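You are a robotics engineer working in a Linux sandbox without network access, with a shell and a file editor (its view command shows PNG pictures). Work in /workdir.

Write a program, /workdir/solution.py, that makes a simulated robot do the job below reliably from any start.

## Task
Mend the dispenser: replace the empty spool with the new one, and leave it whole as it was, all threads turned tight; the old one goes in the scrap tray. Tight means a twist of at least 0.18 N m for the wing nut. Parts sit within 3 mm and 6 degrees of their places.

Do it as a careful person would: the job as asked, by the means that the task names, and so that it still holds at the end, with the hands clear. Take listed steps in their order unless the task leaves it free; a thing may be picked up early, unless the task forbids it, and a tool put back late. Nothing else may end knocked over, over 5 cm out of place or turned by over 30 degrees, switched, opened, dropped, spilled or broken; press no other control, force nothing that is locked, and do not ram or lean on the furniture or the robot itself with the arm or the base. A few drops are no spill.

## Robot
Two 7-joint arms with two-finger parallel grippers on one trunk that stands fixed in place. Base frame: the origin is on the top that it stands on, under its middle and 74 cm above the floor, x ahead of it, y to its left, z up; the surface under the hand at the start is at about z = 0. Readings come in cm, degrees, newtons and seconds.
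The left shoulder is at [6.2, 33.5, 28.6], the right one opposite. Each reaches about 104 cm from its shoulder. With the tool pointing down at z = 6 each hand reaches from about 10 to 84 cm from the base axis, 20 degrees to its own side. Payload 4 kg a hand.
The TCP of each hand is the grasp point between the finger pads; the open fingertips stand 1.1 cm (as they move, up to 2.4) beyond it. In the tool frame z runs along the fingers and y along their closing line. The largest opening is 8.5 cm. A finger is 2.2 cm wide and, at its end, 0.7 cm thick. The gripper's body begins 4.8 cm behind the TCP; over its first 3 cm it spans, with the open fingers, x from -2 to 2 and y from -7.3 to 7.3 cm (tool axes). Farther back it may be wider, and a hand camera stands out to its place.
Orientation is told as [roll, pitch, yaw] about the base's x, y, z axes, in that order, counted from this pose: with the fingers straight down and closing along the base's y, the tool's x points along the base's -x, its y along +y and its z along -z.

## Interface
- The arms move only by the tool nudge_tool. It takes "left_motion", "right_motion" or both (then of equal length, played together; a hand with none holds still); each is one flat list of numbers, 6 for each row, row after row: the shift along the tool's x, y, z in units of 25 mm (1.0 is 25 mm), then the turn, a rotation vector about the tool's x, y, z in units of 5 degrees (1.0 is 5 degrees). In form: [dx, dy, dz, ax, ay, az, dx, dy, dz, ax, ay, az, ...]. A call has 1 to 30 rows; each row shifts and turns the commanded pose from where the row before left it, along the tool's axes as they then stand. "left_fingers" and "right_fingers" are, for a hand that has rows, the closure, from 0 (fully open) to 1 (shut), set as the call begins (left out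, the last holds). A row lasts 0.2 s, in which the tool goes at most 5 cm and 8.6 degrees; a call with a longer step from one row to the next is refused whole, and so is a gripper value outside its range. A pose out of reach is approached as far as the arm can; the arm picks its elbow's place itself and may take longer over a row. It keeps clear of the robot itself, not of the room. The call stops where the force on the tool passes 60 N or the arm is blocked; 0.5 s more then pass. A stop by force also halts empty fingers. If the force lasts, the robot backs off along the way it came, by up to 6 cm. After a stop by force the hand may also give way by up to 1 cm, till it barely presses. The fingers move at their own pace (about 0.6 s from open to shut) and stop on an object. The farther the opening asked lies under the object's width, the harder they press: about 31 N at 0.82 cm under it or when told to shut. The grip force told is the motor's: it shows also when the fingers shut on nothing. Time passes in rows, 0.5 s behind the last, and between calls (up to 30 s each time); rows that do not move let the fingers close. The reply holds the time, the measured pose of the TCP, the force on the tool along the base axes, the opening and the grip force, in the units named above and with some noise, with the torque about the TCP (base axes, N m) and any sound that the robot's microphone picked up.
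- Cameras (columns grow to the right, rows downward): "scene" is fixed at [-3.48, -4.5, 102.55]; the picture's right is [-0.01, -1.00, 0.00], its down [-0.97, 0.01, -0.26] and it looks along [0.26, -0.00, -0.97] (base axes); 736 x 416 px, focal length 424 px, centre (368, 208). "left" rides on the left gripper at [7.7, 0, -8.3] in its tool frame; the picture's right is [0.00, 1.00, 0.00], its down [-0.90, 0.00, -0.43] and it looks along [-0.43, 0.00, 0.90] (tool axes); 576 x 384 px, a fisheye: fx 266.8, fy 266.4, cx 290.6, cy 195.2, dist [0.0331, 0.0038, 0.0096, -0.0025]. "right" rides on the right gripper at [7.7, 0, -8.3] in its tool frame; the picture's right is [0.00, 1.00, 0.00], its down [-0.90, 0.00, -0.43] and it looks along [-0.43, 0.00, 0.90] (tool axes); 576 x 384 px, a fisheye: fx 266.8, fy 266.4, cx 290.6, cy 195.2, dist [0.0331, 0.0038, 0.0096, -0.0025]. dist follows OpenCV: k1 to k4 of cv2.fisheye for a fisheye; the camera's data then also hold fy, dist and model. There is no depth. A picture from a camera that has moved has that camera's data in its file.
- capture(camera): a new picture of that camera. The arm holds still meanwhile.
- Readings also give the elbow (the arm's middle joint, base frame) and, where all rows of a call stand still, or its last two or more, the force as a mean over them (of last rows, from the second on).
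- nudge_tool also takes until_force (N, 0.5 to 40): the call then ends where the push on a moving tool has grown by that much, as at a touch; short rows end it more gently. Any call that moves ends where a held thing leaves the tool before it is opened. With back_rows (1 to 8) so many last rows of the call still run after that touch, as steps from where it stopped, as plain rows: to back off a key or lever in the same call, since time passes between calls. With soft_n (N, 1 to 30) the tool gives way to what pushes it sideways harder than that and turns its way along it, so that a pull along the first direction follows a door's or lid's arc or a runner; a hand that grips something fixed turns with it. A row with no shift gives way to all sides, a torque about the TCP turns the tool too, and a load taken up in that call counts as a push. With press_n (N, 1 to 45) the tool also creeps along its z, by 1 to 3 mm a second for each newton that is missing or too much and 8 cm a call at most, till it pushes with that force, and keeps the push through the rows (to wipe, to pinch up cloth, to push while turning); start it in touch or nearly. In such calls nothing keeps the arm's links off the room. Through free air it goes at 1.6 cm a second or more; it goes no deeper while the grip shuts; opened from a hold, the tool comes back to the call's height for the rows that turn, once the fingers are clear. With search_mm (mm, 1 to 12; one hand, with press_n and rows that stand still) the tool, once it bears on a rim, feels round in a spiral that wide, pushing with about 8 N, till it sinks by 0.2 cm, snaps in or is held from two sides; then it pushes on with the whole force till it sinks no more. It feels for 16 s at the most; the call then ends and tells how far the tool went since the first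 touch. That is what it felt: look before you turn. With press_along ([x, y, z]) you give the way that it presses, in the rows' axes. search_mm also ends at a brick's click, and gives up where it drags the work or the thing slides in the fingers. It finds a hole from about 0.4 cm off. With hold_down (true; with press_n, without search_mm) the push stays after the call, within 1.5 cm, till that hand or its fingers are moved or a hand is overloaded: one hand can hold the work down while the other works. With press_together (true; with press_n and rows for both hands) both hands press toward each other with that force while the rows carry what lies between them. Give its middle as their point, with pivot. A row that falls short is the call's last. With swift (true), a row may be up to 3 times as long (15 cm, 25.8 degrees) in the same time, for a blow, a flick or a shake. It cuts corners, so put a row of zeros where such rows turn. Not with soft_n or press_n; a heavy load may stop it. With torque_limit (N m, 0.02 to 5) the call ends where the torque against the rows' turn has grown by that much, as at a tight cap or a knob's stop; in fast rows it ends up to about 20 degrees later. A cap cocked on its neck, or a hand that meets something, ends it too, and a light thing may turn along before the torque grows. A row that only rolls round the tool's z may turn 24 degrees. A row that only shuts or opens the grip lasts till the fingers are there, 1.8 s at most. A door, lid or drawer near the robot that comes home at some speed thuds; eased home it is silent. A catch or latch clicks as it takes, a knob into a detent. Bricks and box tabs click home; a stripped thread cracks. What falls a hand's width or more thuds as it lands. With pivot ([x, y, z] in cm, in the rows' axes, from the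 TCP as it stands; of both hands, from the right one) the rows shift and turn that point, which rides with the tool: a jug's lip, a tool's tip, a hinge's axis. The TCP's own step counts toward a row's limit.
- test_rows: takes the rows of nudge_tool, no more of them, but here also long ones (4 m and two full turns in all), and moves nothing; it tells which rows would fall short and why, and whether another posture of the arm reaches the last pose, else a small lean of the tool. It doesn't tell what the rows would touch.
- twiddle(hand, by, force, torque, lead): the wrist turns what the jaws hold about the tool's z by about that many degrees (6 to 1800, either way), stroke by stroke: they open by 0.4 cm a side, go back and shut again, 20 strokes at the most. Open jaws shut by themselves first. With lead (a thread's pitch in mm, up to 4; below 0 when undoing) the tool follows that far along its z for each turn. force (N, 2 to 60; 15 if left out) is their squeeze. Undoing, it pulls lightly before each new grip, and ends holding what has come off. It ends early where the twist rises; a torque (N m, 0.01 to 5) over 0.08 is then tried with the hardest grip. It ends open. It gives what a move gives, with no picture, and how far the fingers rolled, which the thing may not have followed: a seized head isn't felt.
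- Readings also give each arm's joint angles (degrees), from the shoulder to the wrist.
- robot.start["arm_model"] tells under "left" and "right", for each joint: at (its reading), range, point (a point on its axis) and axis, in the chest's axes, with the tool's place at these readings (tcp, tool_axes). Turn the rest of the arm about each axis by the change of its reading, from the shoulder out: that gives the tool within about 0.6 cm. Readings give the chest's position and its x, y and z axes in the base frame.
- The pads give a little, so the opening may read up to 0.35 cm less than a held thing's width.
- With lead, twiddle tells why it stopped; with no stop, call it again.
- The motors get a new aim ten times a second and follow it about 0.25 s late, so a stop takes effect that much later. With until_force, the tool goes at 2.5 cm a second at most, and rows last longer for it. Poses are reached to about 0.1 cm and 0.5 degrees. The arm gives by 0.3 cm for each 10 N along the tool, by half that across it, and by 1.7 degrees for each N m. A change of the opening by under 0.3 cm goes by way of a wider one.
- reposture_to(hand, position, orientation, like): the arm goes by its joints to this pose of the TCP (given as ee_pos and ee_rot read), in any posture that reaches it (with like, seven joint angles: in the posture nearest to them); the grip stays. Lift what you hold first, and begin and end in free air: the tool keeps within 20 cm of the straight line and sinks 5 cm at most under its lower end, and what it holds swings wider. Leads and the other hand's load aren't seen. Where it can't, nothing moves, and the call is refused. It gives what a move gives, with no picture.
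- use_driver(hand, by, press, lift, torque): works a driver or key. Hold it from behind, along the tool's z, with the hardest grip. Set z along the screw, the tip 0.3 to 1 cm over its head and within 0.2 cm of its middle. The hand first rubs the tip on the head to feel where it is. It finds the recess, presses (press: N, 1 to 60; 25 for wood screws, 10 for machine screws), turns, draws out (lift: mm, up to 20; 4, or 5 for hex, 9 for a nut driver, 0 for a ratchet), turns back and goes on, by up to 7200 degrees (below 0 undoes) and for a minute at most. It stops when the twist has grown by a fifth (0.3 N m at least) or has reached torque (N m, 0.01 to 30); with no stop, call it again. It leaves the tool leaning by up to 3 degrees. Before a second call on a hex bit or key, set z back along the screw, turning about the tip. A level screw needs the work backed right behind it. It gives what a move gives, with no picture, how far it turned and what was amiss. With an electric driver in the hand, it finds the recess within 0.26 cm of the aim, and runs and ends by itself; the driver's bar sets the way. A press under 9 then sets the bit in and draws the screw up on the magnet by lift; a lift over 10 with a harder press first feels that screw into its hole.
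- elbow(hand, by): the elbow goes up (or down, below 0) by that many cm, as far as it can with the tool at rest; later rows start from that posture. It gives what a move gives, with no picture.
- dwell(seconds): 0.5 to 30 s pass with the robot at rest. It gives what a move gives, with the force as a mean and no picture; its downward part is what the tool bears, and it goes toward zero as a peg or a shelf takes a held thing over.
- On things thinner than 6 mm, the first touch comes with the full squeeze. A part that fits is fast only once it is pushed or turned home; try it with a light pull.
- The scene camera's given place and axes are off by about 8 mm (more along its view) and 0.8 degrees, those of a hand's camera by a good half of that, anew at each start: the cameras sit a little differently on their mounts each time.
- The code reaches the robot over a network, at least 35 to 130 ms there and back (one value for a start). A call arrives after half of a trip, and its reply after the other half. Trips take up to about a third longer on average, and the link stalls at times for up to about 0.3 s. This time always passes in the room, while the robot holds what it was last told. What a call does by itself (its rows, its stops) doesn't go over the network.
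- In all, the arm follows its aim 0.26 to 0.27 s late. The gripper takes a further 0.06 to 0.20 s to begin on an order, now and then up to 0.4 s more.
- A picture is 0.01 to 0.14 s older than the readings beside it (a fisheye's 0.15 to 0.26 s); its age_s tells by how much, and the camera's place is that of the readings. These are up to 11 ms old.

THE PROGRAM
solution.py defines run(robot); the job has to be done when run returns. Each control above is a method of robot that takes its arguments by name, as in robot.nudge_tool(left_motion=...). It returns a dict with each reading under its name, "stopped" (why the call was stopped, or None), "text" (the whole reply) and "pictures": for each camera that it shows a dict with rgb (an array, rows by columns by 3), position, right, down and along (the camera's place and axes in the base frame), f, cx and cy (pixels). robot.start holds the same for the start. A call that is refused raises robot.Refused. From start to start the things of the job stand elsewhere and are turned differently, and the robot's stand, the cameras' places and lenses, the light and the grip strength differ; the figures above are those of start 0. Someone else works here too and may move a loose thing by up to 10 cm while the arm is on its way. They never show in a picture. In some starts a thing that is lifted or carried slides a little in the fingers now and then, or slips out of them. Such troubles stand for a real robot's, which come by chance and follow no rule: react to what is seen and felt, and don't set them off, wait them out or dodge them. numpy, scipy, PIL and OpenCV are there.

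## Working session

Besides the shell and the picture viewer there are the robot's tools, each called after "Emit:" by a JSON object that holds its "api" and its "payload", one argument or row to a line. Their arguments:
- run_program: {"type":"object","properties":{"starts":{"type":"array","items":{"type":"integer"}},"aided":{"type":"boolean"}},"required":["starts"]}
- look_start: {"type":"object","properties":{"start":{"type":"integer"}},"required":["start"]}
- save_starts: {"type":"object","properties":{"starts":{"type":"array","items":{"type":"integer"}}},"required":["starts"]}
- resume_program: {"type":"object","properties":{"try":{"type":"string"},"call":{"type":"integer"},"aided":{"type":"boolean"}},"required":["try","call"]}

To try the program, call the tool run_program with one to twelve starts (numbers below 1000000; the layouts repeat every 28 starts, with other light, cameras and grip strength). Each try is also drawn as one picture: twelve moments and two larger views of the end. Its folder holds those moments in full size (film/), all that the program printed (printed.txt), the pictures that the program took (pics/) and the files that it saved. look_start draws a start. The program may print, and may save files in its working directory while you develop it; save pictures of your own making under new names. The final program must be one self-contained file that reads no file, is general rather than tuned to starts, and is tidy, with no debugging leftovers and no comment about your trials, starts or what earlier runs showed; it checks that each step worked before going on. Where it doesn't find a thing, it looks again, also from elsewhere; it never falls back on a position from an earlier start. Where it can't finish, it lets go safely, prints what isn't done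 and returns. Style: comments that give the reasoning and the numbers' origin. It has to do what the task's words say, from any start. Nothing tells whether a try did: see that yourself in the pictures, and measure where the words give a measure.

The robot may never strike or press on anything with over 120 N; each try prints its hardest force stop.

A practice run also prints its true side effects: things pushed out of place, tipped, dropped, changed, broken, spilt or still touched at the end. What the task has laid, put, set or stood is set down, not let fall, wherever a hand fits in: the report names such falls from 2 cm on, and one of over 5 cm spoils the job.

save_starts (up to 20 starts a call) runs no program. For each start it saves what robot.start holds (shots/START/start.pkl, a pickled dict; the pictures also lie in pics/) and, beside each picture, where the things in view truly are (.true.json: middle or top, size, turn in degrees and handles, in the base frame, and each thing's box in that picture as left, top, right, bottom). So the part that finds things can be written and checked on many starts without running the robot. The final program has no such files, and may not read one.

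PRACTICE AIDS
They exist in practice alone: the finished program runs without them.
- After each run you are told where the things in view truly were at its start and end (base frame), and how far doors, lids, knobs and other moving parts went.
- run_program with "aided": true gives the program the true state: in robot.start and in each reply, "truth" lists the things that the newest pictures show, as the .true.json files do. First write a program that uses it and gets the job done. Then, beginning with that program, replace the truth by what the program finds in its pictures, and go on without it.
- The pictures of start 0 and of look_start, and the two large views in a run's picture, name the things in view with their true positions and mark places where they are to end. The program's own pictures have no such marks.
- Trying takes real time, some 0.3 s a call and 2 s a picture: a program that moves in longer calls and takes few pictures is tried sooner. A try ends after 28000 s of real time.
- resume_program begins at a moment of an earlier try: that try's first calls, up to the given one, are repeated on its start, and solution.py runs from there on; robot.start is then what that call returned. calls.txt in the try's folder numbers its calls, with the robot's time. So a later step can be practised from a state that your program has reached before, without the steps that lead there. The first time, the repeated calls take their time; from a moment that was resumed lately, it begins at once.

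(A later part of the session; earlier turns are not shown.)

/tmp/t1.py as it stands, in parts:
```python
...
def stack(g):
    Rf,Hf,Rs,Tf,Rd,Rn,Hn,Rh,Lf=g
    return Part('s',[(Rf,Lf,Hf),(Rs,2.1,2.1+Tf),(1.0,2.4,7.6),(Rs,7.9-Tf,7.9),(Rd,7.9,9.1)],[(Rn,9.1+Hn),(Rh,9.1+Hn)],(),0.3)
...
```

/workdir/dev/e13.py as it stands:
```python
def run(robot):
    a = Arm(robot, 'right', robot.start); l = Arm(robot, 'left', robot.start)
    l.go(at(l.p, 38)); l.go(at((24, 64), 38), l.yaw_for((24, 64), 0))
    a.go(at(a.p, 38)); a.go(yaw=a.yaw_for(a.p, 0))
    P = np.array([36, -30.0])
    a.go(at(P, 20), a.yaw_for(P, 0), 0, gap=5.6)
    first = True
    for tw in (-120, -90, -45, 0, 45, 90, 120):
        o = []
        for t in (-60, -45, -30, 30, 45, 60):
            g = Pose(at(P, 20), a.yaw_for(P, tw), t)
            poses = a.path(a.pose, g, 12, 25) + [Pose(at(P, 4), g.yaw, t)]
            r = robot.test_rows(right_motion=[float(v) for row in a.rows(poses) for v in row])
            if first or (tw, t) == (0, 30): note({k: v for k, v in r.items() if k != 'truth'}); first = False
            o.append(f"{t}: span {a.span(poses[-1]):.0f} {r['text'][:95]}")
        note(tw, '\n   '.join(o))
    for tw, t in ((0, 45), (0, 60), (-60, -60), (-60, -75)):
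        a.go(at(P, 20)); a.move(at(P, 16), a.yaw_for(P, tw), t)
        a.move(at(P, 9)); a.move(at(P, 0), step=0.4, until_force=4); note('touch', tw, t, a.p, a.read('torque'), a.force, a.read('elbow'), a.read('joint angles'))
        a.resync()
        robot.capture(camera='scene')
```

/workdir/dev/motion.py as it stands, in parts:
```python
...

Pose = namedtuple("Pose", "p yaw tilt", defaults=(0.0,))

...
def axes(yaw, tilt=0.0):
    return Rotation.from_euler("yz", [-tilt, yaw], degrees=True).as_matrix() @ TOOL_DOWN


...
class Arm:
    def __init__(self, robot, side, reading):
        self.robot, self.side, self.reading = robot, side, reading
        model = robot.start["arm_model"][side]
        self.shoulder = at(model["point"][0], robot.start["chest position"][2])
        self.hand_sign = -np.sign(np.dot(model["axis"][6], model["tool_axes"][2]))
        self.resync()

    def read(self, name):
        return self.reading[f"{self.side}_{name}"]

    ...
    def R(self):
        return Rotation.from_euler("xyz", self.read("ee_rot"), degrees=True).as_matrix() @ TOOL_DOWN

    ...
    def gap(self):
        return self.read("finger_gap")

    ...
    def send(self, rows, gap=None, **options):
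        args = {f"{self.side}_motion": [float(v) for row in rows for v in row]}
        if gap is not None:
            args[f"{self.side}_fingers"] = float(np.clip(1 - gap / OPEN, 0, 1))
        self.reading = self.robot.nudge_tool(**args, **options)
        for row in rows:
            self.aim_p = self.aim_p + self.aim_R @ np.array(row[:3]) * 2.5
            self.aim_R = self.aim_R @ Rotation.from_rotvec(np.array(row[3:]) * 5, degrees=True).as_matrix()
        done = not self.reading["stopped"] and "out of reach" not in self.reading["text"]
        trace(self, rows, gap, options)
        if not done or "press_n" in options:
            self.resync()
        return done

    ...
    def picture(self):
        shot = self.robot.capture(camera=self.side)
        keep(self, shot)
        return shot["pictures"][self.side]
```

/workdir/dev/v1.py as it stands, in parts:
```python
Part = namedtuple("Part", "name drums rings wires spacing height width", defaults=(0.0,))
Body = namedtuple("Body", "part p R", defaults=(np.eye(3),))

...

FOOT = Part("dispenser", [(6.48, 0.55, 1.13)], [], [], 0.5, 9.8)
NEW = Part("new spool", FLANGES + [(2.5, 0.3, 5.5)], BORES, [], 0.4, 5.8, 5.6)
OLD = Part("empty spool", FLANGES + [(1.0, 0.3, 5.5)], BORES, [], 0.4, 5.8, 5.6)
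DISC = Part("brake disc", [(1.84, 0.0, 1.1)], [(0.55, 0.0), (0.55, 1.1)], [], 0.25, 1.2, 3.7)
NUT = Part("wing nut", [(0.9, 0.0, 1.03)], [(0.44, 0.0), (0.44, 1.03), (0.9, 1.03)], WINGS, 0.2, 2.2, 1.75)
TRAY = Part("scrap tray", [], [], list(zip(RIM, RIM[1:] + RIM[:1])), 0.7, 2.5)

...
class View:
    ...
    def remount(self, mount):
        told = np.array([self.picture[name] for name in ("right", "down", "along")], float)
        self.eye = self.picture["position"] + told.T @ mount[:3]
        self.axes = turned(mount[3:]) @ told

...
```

```bash
mkdir -p /workdir/src && cd /workdir/src && cat > a_head.py <<'E'
"""Mend the cord dispenser: wing nut and brake disc off, spools changed, disc and nut back on.

Lengths are in cm, angles in degrees, forces in N and torques in N m, all in the base frame.
"""
import math
from collections import namedtuple
from dataclasses import dataclass
from functools import cached_property

import cv2
import numpy as np
from scipy.ndimage import maximum_filter1d
from scipy.optimize import least_squares
from scipy.spatial.distance import cdist
from scipy.spatial.transform import Rotation

UP = np.array([0.0, 0.0, 1.0])


class Trouble(Exception):
    """A step did not work."""


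def wrap(angle, period=360.0):
    return (angle + period / 2) % period - period / 2


def at(xy, z):
    return np.array([xy[0], xy[1], z], float)


def turned(vector):
    return Rotation.from_rotvec(vector, degrees=True).as_matrix()


def apart(a, b):
    """Distance as seen from above."""
    return math.dist(a[:2], b[:2])


def spokes(n):
    """n level unit vectors, evenly spread."""
    angle = np.arange(n) * 2 * np.pi / n
    return np.column_stack([np.cos(angle), np.sin(angle), 0 * angle])

E
cat > b_parts.py <<'E'

@dataclass(eq=False)
class Part:
    name: str
    height: float
    width: float
    least: float
    drums: list = ()
    rings: list = ()
    wires: list = ()
    leans: list = ((0, 0),)
    tint: tuple = ("blue", 0.0, 1.0)

    @cached_property
    def hull(self):
        rims = [r * spokes(16) + z * UP for r, *ends in self.drums for z in ends]
        return np.vstack([*rims, np.reshape(self.wires, (-1, 3))])

    @cached_property
    def spacing(self):
        return 0.1 + 0.035 * np.ptp(self.hull, axis=0).max()


class Body(namedtuple("Body", "part p R")):
    @property
    def middle(self):
        return self.p + self.R[:, 2] * self.part.height / 2

    @property
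    def hull(self):
        return self.p + self.part.hull @ self.R.T

    @property
    def bottom(self):
        return self.hull[:, 2].min()

    @property
    def top(self):
        return self.hull[:, 2].max()

    @property
    def lean(self):
        return math.degrees(math.acos(np.clip(self.R[2, 2], -1, 1)))

    @property
    def heading(self):
        return math.degrees(math.atan2(self.R[1, 0], self.R[0, 0]))

    def shifted(self, by):
        return self._replace(p=self.p + by)

    def rotated(self, turn):
        return Body(self.part, self.middle + turn @ (self.p - self.middle), turn @ self.R)

    def put(self, place):
        return self.shifted(place - at(self.middle, self.bottom))


def resting(part, place, lean=(0, 0)):
    return Body(part, np.zeros(3), Rotation.from_euler("zx", lean[::-1], degrees=True).as_matrix()).put(place)


WING = [(0.9, 1.03), (1.8, 2.2), (2.1, 2.1), (2.2, 1.5), (1.7, 0.6), (0.9, 0.15)]
WINGS = [((side * a[0], y, a[1]), (side * b[0], y, b[1])) for a, b in zip(WING, WING[1:]) for side in (-1, 1) for y in (-0.17, 0.17)]
FLANGES = [(2.81, 0.15, 0.3), (2.81, 5.5, 5.65)]
BORES = [(0.6, 0.0), (0.6, 5.8)]
RIM = [(7, 7, 2.5), (7, -7, 2.5), (-7, -7, 2.5), (-7, 7, 2.5)]
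ROLLING = [(0, 0), (90, 0)]

FOOT = Part("dispenser", 1.5, 13.0, 0.4, [(6.48, 0.55, 1.13)], tint=("red", 0.3, 1))
NEW = Part("new spool", 5.8, 5.6, 0.45, FLANGES + [(2.5, 0.3, 5.5)], BORES, leans=ROLLING, tint=("blue", 0.02, 1))
OLD = Part("empty spool", 5.8, 5.6, 0.4, FLANGES + [(1.0, 0.3, 5.5)], BORES, leans=ROLLING, tint=("blue", 0, 0.02))
DISC = Part("brake disc", 1.2, 3.7, 0.42, [(1.84, 0.0, 1.1)], [(0.55, 0.0), (0.55, 1.1)], leans=ROLLING)
NUT = Part("wing nut", 2.2, 1.75, 0.2, [(0.9, 0.0, 1.03)], [(0.44, 0.0), (0.44, 1.03), (0.9, 1.03)], WINGS,
           leans=[(0, 0), (90, 20), (90, -20), (122, 0)])
TRAY = Part("scrap tray", 2.5, 14.0, 0.35, wires=list(zip(RIM, RIM[1:] + RIM[:1])), tint=("green", 0.25, 1))
E
```

```text
(no output)
```

```bash
cd /workdir/src && python - <<'E'
s=open('b_parts.py').read()
s=s.replace("return np.vstack([*rims, np.reshape(self.wires, (-1, 3))])","return np.vstack([*rims, np.reshape(self.wires, (-1, 3)), 0 * UP, self.height * UP])")
open('b_parts.py','w').write(s)
E
cat > c_vision.py <<'E'


class View:
    def __init__(self, picture, mount, hidden=()):
        self.picture, self.mount, self.hidden = picture, mount, list(hidden)
        self.rgb = cv2.GaussianBlur(picture["rgb"].astype(np.float32), (0, 0), 0.6)
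        self.remount(mount)
        self.clear = np.zeros(self.rgb.shape[:2], np.uint8)
        self.clear[3:-3, 3:-3] = 1
        for points in hidden:
            self.fill(self.clear, points, 0)

    def remount(self, mount):
        told = np.array([self.picture[name] for name in ("right", "down", "along")], float)
        self.eye = self.picture["position"] + told.T @ mount[:3]
        self.axes = turned(mount[3:]) @ told

    def without(self, bodies):
        return View(self.picture, self.mount, self.hidden + [body.hull for body in bodies])

    def project(self, points):
        pic = self.picture
        local = (points - self.eye) @ self.axes.T
        off = np.hypot(local[..., 0], local[..., 1]) + 1e-9
        angle = np.minimum(np.arctan2(off, local[..., 2]), 1.4)
        if pic.get("model") == "fisheye":
            radius = angle * np.polyval([*pic["dist"][::-1], 1], angle**2)
        else:
            radius = np.tan(angle)
        scale = [pic["f"], pic.get("fy", pic["f"])]
        return local[..., :2] * (radius / off)[..., None] * scale + [pic["cx"], pic["cy"]]

    def fill(self, mask, points, value):
        return cv2.fillConvexPoly(mask, cv2.convexHull(np.rint(self.project(points)).astype(np.int32)), value)

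    @staticmethod
    def sample(image, pixels):
        pixels = pixels.astype(np.float32)
        return cv2.remap(image, pixels[..., 0], pixels[..., 1], cv2.INTER_LINEAR)

    @cached_property
    def shades(self):
        return cv2.transform(self.rgb, np.array([[0.33, 0.33, 0.33], [0.7, -0.7, 0], [0.35, 0.35, -0.7]]))

    @cached_property
    def grain(self):
        gx, gy = (cv2.Sobel(self.shades, cv2.CV_32F, *order) / 8 for order in ((1, 0), (0, 1)))
        xx, xy, yy = (cv2.GaussianBlur(product.sum(2), (0, 0), 0.8) for product in (gx * gx, gx * gy, gy * gy))
        total = xx + yy + (2.0 * math.sqrt(np.median(xx + yy)) + 1.5) ** 2
        return np.dstack([xx - yy, 2 * xy, total]) * (self.clear / total)[..., None]

    @cached_property
    def tints(self):
        r, g, b = np.moveaxis((self.rgb + 10) / (np.median(self.rgb, axis=(0, 1)) + 10), 2, 0)
        return {"red": r > 1.35 * np.maximum(g, b), "green": g > 1.2 * np.maximum(r, b), "blue": (b > 1.5 * r) & (b > 1.2 * g)}

    def share(self, body):
        inside = self.fill(np.zeros_like(self.clear), body.hull, 1) & self.clear
        return self.tints[body.part.tint[0]][inside > 0].sum() / max(inside.sum(), 1)


def outline(body, eye):
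    part = body.part
    eye = body.R.T @ (eye - body.p)
    points, ways = [], []

    def line(a, b):
        n = math.ceil(math.dist(a, b) / part.spacing / 1.5)
        ways.append(np.tile(np.subtract(b, a), (n, 1)) / n)
        points.append(a + ways[-1] * (np.arange(n)[:, None] + 0.5))

    def circle(r, z, shown):
        out = spokes(max(12, round(2 * np.pi * r / part.spacing)))
        out = out[shown(out @ eye > r)]
        points.append(r * out + z * UP)
        ways.append(out[:, [1, 0, 2]] * [-part.spacing, part.spacing, 0])

    for r, low, high in part.drums:
        circle(r, low, lambda side: side != (eye[2] < low))
        circle(r, high, lambda side: side != (eye[2] > high))
        if math.hypot(*eye[:2]) > r and high - low > part.spacing:
            for sign in (-1, 1):
                angle = math.atan2(eye[1], eye[0]) + sign * math.acos(r / math.hypot(*eye[:2]))
                line(*[(r * math.cos(angle), r * math.sin(angle), z) for z in (low, high)])
    for r, z in part.rings:
        circle(r, z, np.ones_like)
    for a, b in part.wires:
        line(a, b)
    points, ways = np.concatenate(points), np.concatenate(ways)
    ray = eye - points + 1e-9
    nearest = -(points[:, :2] * ray[:, :2]).sum(1) / (ray[:, :2] ** 2).sum(1)
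    seen = np.ones(len(points), bool)
    for r, low, high in part.drums:
        enter, leave = np.sort([(z - points[:, 2]) / ray[:, 2] for z in (low + 0.01, high - 0.01)], axis=0)
        enter = np.maximum(enter, 0)
        closest = points + np.clip(nearest, enter, leave)[:, None] * ray
        seen &= (leave < enter) | (np.hypot(closest[:, 0], closest[:, 1]) > r - 0.01)
    return body.p + points[seen] @ body.R.T, ways[seen] @ body.R.T


def drawn(view, body):
    points, ways = outline(body, view.eye)
    pixels = view.project(points)
    along = view.project(points + 0.1 * ways) - pixels
    length = np.linalg.norm(along, axis=1) + 1e-9
    return points, pixels, along[:, ::-1] * [1, -1] / length[:, None], length / length.sum()


def agreement(grain, normals):
    x, y = normals[..., 0], normals[..., 1]
    return grain[..., 0] * (x * x - y * y) + grain[..., 1] * 2 * x * y


Match = namedtuple("Match", "score body")


def best(matches):
    return max(matches, key=lambda match: match.score)


def slide(view, body, half=0.0):
    points, pixels, normals, weight = drawn(view, body)
    per_cm = np.array([view.project(points + step) - pixels for step in np.eye(3)[:2]], np.float32)
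    ticks = np.linspace(-half, half, 1 + 2 * math.ceil(half * np.abs(per_cm).max() / 2.0))
    shifts = np.stack(np.meshgrid(ticks, ticks), -1).reshape(-1, 2)
    grain = view.sample(view.grain, pixels + np.tensordot(shifts, per_cm, 1))
    score = agreement(grain, normals) @ weight / np.maximum(grain[..., 2] @ weight, 0.6)
    return Match(float(score.max()), body.shifted(at(shifts[score.argmax()], 0)))


def headings(body):
    if body.part is TRAY:
        return np.arange(0, 90, 7.5)
    if body.part is NUT:
        return range(0, 360 if body.lean > 20 else 180, 15)
    return range(0, 180, 12) if body.lean > 20 else [0]


def sweep(view, body, half):
    return best(slide(view, body.rotated(turned(yaw * UP)), half) for yaw in headings(body))


def edges(view, body, reach):
    points, pixels, normals, weight = drawn(view, body)
    steps = np.arange(-reach - 1, reach + 1.1, 0.5)
    line = pixels[:, None] + normals[:, None] * steps[:, None]
    shades = view.sample(view.shades, line)
    slope = np.linalg.norm(shades[:, 2:] - shades[:, :-2], axis=2)
    before, peak, after = slope[:, :-2], slope[:, 1:-1], slope[:, 2:]
    steps = steps[2:-2]
    agree = agreement(view.sample(view.grain, line[:, 2:-2]), normals[:, None])
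    merit = np.sqrt(peak) * agree * (peak >= before) * (peak > after) * (1 - 0.6 * (steps / reach) ** 2)
    pick = np.arange(len(points)), merit.argmax(1)
    offset = steps[pick[1]] + 0.25 * (after - before)[pick] / ((2 * peak - before - after)[pick] + 1e-6)
    good = (merit[pick] > 0) & (agree[pick] > 0.3)
    return points[good], (pixels + normals * offset[:, None])[good], normals[good], (weight / weight.max() * agree[pick])[good]


def fit(views, body, give, frame=np.eye(3), reaches=(3, 2), mount=None):
    give = np.r_[give, np.zeros(6) if mount is None else [0.4, 0.4, 0.6, 0.5, 0.5, 0.5]]
    free = give > 0
    first = np.copy(mount)

    def place(x):
        change = np.zeros(12)
        change[free] = x * give[free]
        if mount is not None:
            mount[:] = first + change[6:]
            for view in views:
                view.remount(mount)
        return body.rotated(turned(frame @ change[3:6])).shifted(frame @ change[:3])

    def misses(x, found, scale):
        now, out = place(x), [0.5 * x]
        for view, (local, pixels, normals, weight) in zip(views, found):
            miss = ((view.project(now.p + local @ now.R.T) - pixels) * normals).sum(1)
            out.append(np.sign(miss) * scale * np.sqrt(weight * np.log1p((miss / scale) ** 2)))
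        return np.concatenate(out)

    x = np.zeros(free.sum())
    for reach in reaches:
        now = place(x)
        found = [((points - now.p) @ now.R, *rest) for points, *rest in (edges(view, now, reach) for view in views)]
        x = least_squares(misses, x, args=(found, 0.3 * reach), method="lm", xtol=1e-3, ftol=1e-3).x
    now = place(x)
    return Match(float(np.median([slide(view, now).score for view in views])), now)


def tinted(views, body):
    _, low, high = body.part.tint
    return low <= max(view.share(body) for view in views) <= high
E
cat > d_arm.py <<'E'


TOOL_DOWN = np.diag([-1.0, 1.0, -1.0])
STILL = [0.0] * 6
OPEN = 8.5
WRIST = 30.95
SPAN = 25.5, 72.0


class Pose(namedtuple("Pose", "p yaw tilt", defaults=(0.0,))):
    @property
    def R(self):
        return Rotation.from_euler("yz", [-self.tilt, self.yaw], degrees=True).as_matrix() @ TOOL_DOWN

    def raised(self, by):
        return self._replace(p=self.p + by * UP)

    def carry(self, body):
        return Body(body.part, self.p + self.R @ body.p, self.R @ body.R)


def fingertip(gap):
    return float(np.interp(gap, [1.7, 3.6, 5.4, 7.0, 8.5], [2.4, 2.35, 2.05, 1.65, 1.1]))


def hand(gap):
    tip, half = fingertip(gap), gap / 2
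    blocks = [((-1.15, 1.15, half, half + 0.8, tip), (-1.15, 1.15, half, half + 1.7, tip - 3.8)),
              ((-1.5, 1.5, half, half + 2.6, tip - 3.4), (-2, 2, min(half, 1), 7.3, -4.8)),
              ((-2, 2, 0, 7.3, -4.8), (-2, 2, 0, 7.3, -7.8)),
              ((5, 9, 0, 4.5, -8.3), (5, 9, 0, 4.5, -11)),
              ((-4.5, 4.5, 0, 4.5, -9), (-4.5, 4.5, 0, 4.5, -25))]
    return np.array([[(x, side * y, z) for x0, x1, y0, y1, z in np.linspace(*block, 3)
                      for x in (x0, (x0 + x1) / 2, x1) for y in (y0, (y0 + y1) / 2, y1)] for block in blocks for side in (-1, 1)])


class Arm:
    def __init__(self, robot, side):
        self.robot, self.side, self.reading = robot, side, robot.start
        model = robot.start["arm_model"][side]
        self.shoulder = at(model["point"][0], robot.start["chest position"][2])
        self.roll_sign = -np.sign(np.dot(model["axis"][6], model["tool_axes"][2]))
        self.resync()

    def read(self, name):
        return np.array(self.reading[f"{self.side}_{name}"], float)

    @property
    def p(self):
        return self.read("ee_pos")

    @property
    def R(self):
        return Rotation.from_euler("xyz", self.read("ee_rot"), degrees=True).as_matrix() @ TOOL_DOWN

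    @property
    def gap(self):
        return float(self.read("finger_gap"))

    @property
    def twist(self):
        return self.pose.yaw - self.yaw_for(self.pose.p, 0)

    def bearing(self, p):
        return math.degrees(math.atan2(p[1] - self.shoulder[1], p[0] - self.shoulder[0]))

    def yaw_for(self, p, twist):
        return self.bearing(p) - 180 + twist

    def span(self, pose):
        return np.linalg.norm(pose.p - WRIST * pose.R[:, 2] - self.shoulder)

    def resync(self):
        R = self.R
        yaw = math.degrees(math.atan2(-R[0, 1], R[1, 1]))
        near = self.yaw_for(self.p, self.roll_sign * self.read("joint angles")[6])
        self.aim = self.p, R
        self.pose = Pose(self.p, near + wrap(yaw - near), math.degrees(math.asin(-R[2, 0])))

    def path(self, a, b, step, turn):
        ends = [(apart(pose.p, self.shoulder), math.radians(self.bearing(pose.p)), pose.p[2], pose.yaw, pose.tilt) for pose in (a, b)]
        out, around, rise, yaw, tilt = np.subtract(*ends)
        length = math.hypot(out, around * max(ends[0][0], ends[1][0]), rise)
        n = max(1, math.ceil(length / step - 1e-6), math.ceil(math.hypot(yaw, tilt) / turn - 1e-6))
        return [Pose(at(self.shoulder, z) + [r * math.cos(angle), r * math.sin(angle), 0], yaw, tilt)
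                for r, angle, z, yaw, tilt in np.linspace(*ends, n + 1)[1:]]

    def rows(self, poses):
        (p, R), rows = self.aim, []
        for pose in poses:
            rows += [*(R.T @ (pose.p - p) / 2.5), *(Rotation.from_matrix(R.T @ pose.R).as_rotvec(degrees=True) / 5)]
            p, R = pose.p, pose.R
        return [float(value) for value in rows]

    def reaches(self, pose):
        over = pose._replace(p=at(pose.p, max(pose.p[2], self.pose.p[2], 25)))
        poses = [self.pose._replace(p=at(self.pose.p, over.p[2]))]
        poses += self.path(poses[0], over, 12, 30) + [pose]
        return "fall short" not in self.robot.test_rows(**{f"{self.side}_motion": self.rows(poses)})["text"]

    def follow(self, poses, gap=None, **options):
        if gap is not None:
            options[f"{self.side}_fingers"] = float(np.clip(1 - gap / OPEN, 0, 1))
        for first in range(0, len(poses), 30):
            batch = poses[first:first + 30]
            self.reading = self.robot.nudge_tool(**{f"{self.side}_motion": self.rows(batch)}, **options)
            self.pose, self.aim = batch[-1], (batch[-1].p, batch[-1].R)
            done = not self.reading["stopped"] and "out of reach" not in self.reading["text"]
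            if not done or "press_n" in options:
                self.resync()
            if not done:
                return False
        return True

    def move(self, *stops, step=2.5, turn=8.4, still=0, **options):
        poses = [self.pose]
        for stop in stops:
            poses += self.path(poses[-1], stop, step, turn)
        return self.follow(poses[1:] + poses[-1:] * still, **options)

    def go(self, *stops, **options):
        if not self.move(*stops, **options):
            raise Trouble(self.reading["stopped"] or "a place is out of reach")

    def settle(self, within=0.07):
        for _ in range(4):
            if np.linalg.norm((self.p - self.pose.p) * [1, 1, 0.4]) > within:
                self.aim = self.p, self.aim[1]
                self.follow([self.pose] * 2)

    def grip(self, gap):
        self.follow([self.pose] * 3, gap)

    def feel(self, depth, force=4):
        near = self.pose.raised(-max(0, depth - 1.2))
        poses = self.path(self.pose, near, 0.5, 8) + self.path(near, self.pose.raised(-depth), 0.15, 8)
        return not self.follow(poses, until_force=force)
E
```

```text
(no output)
```

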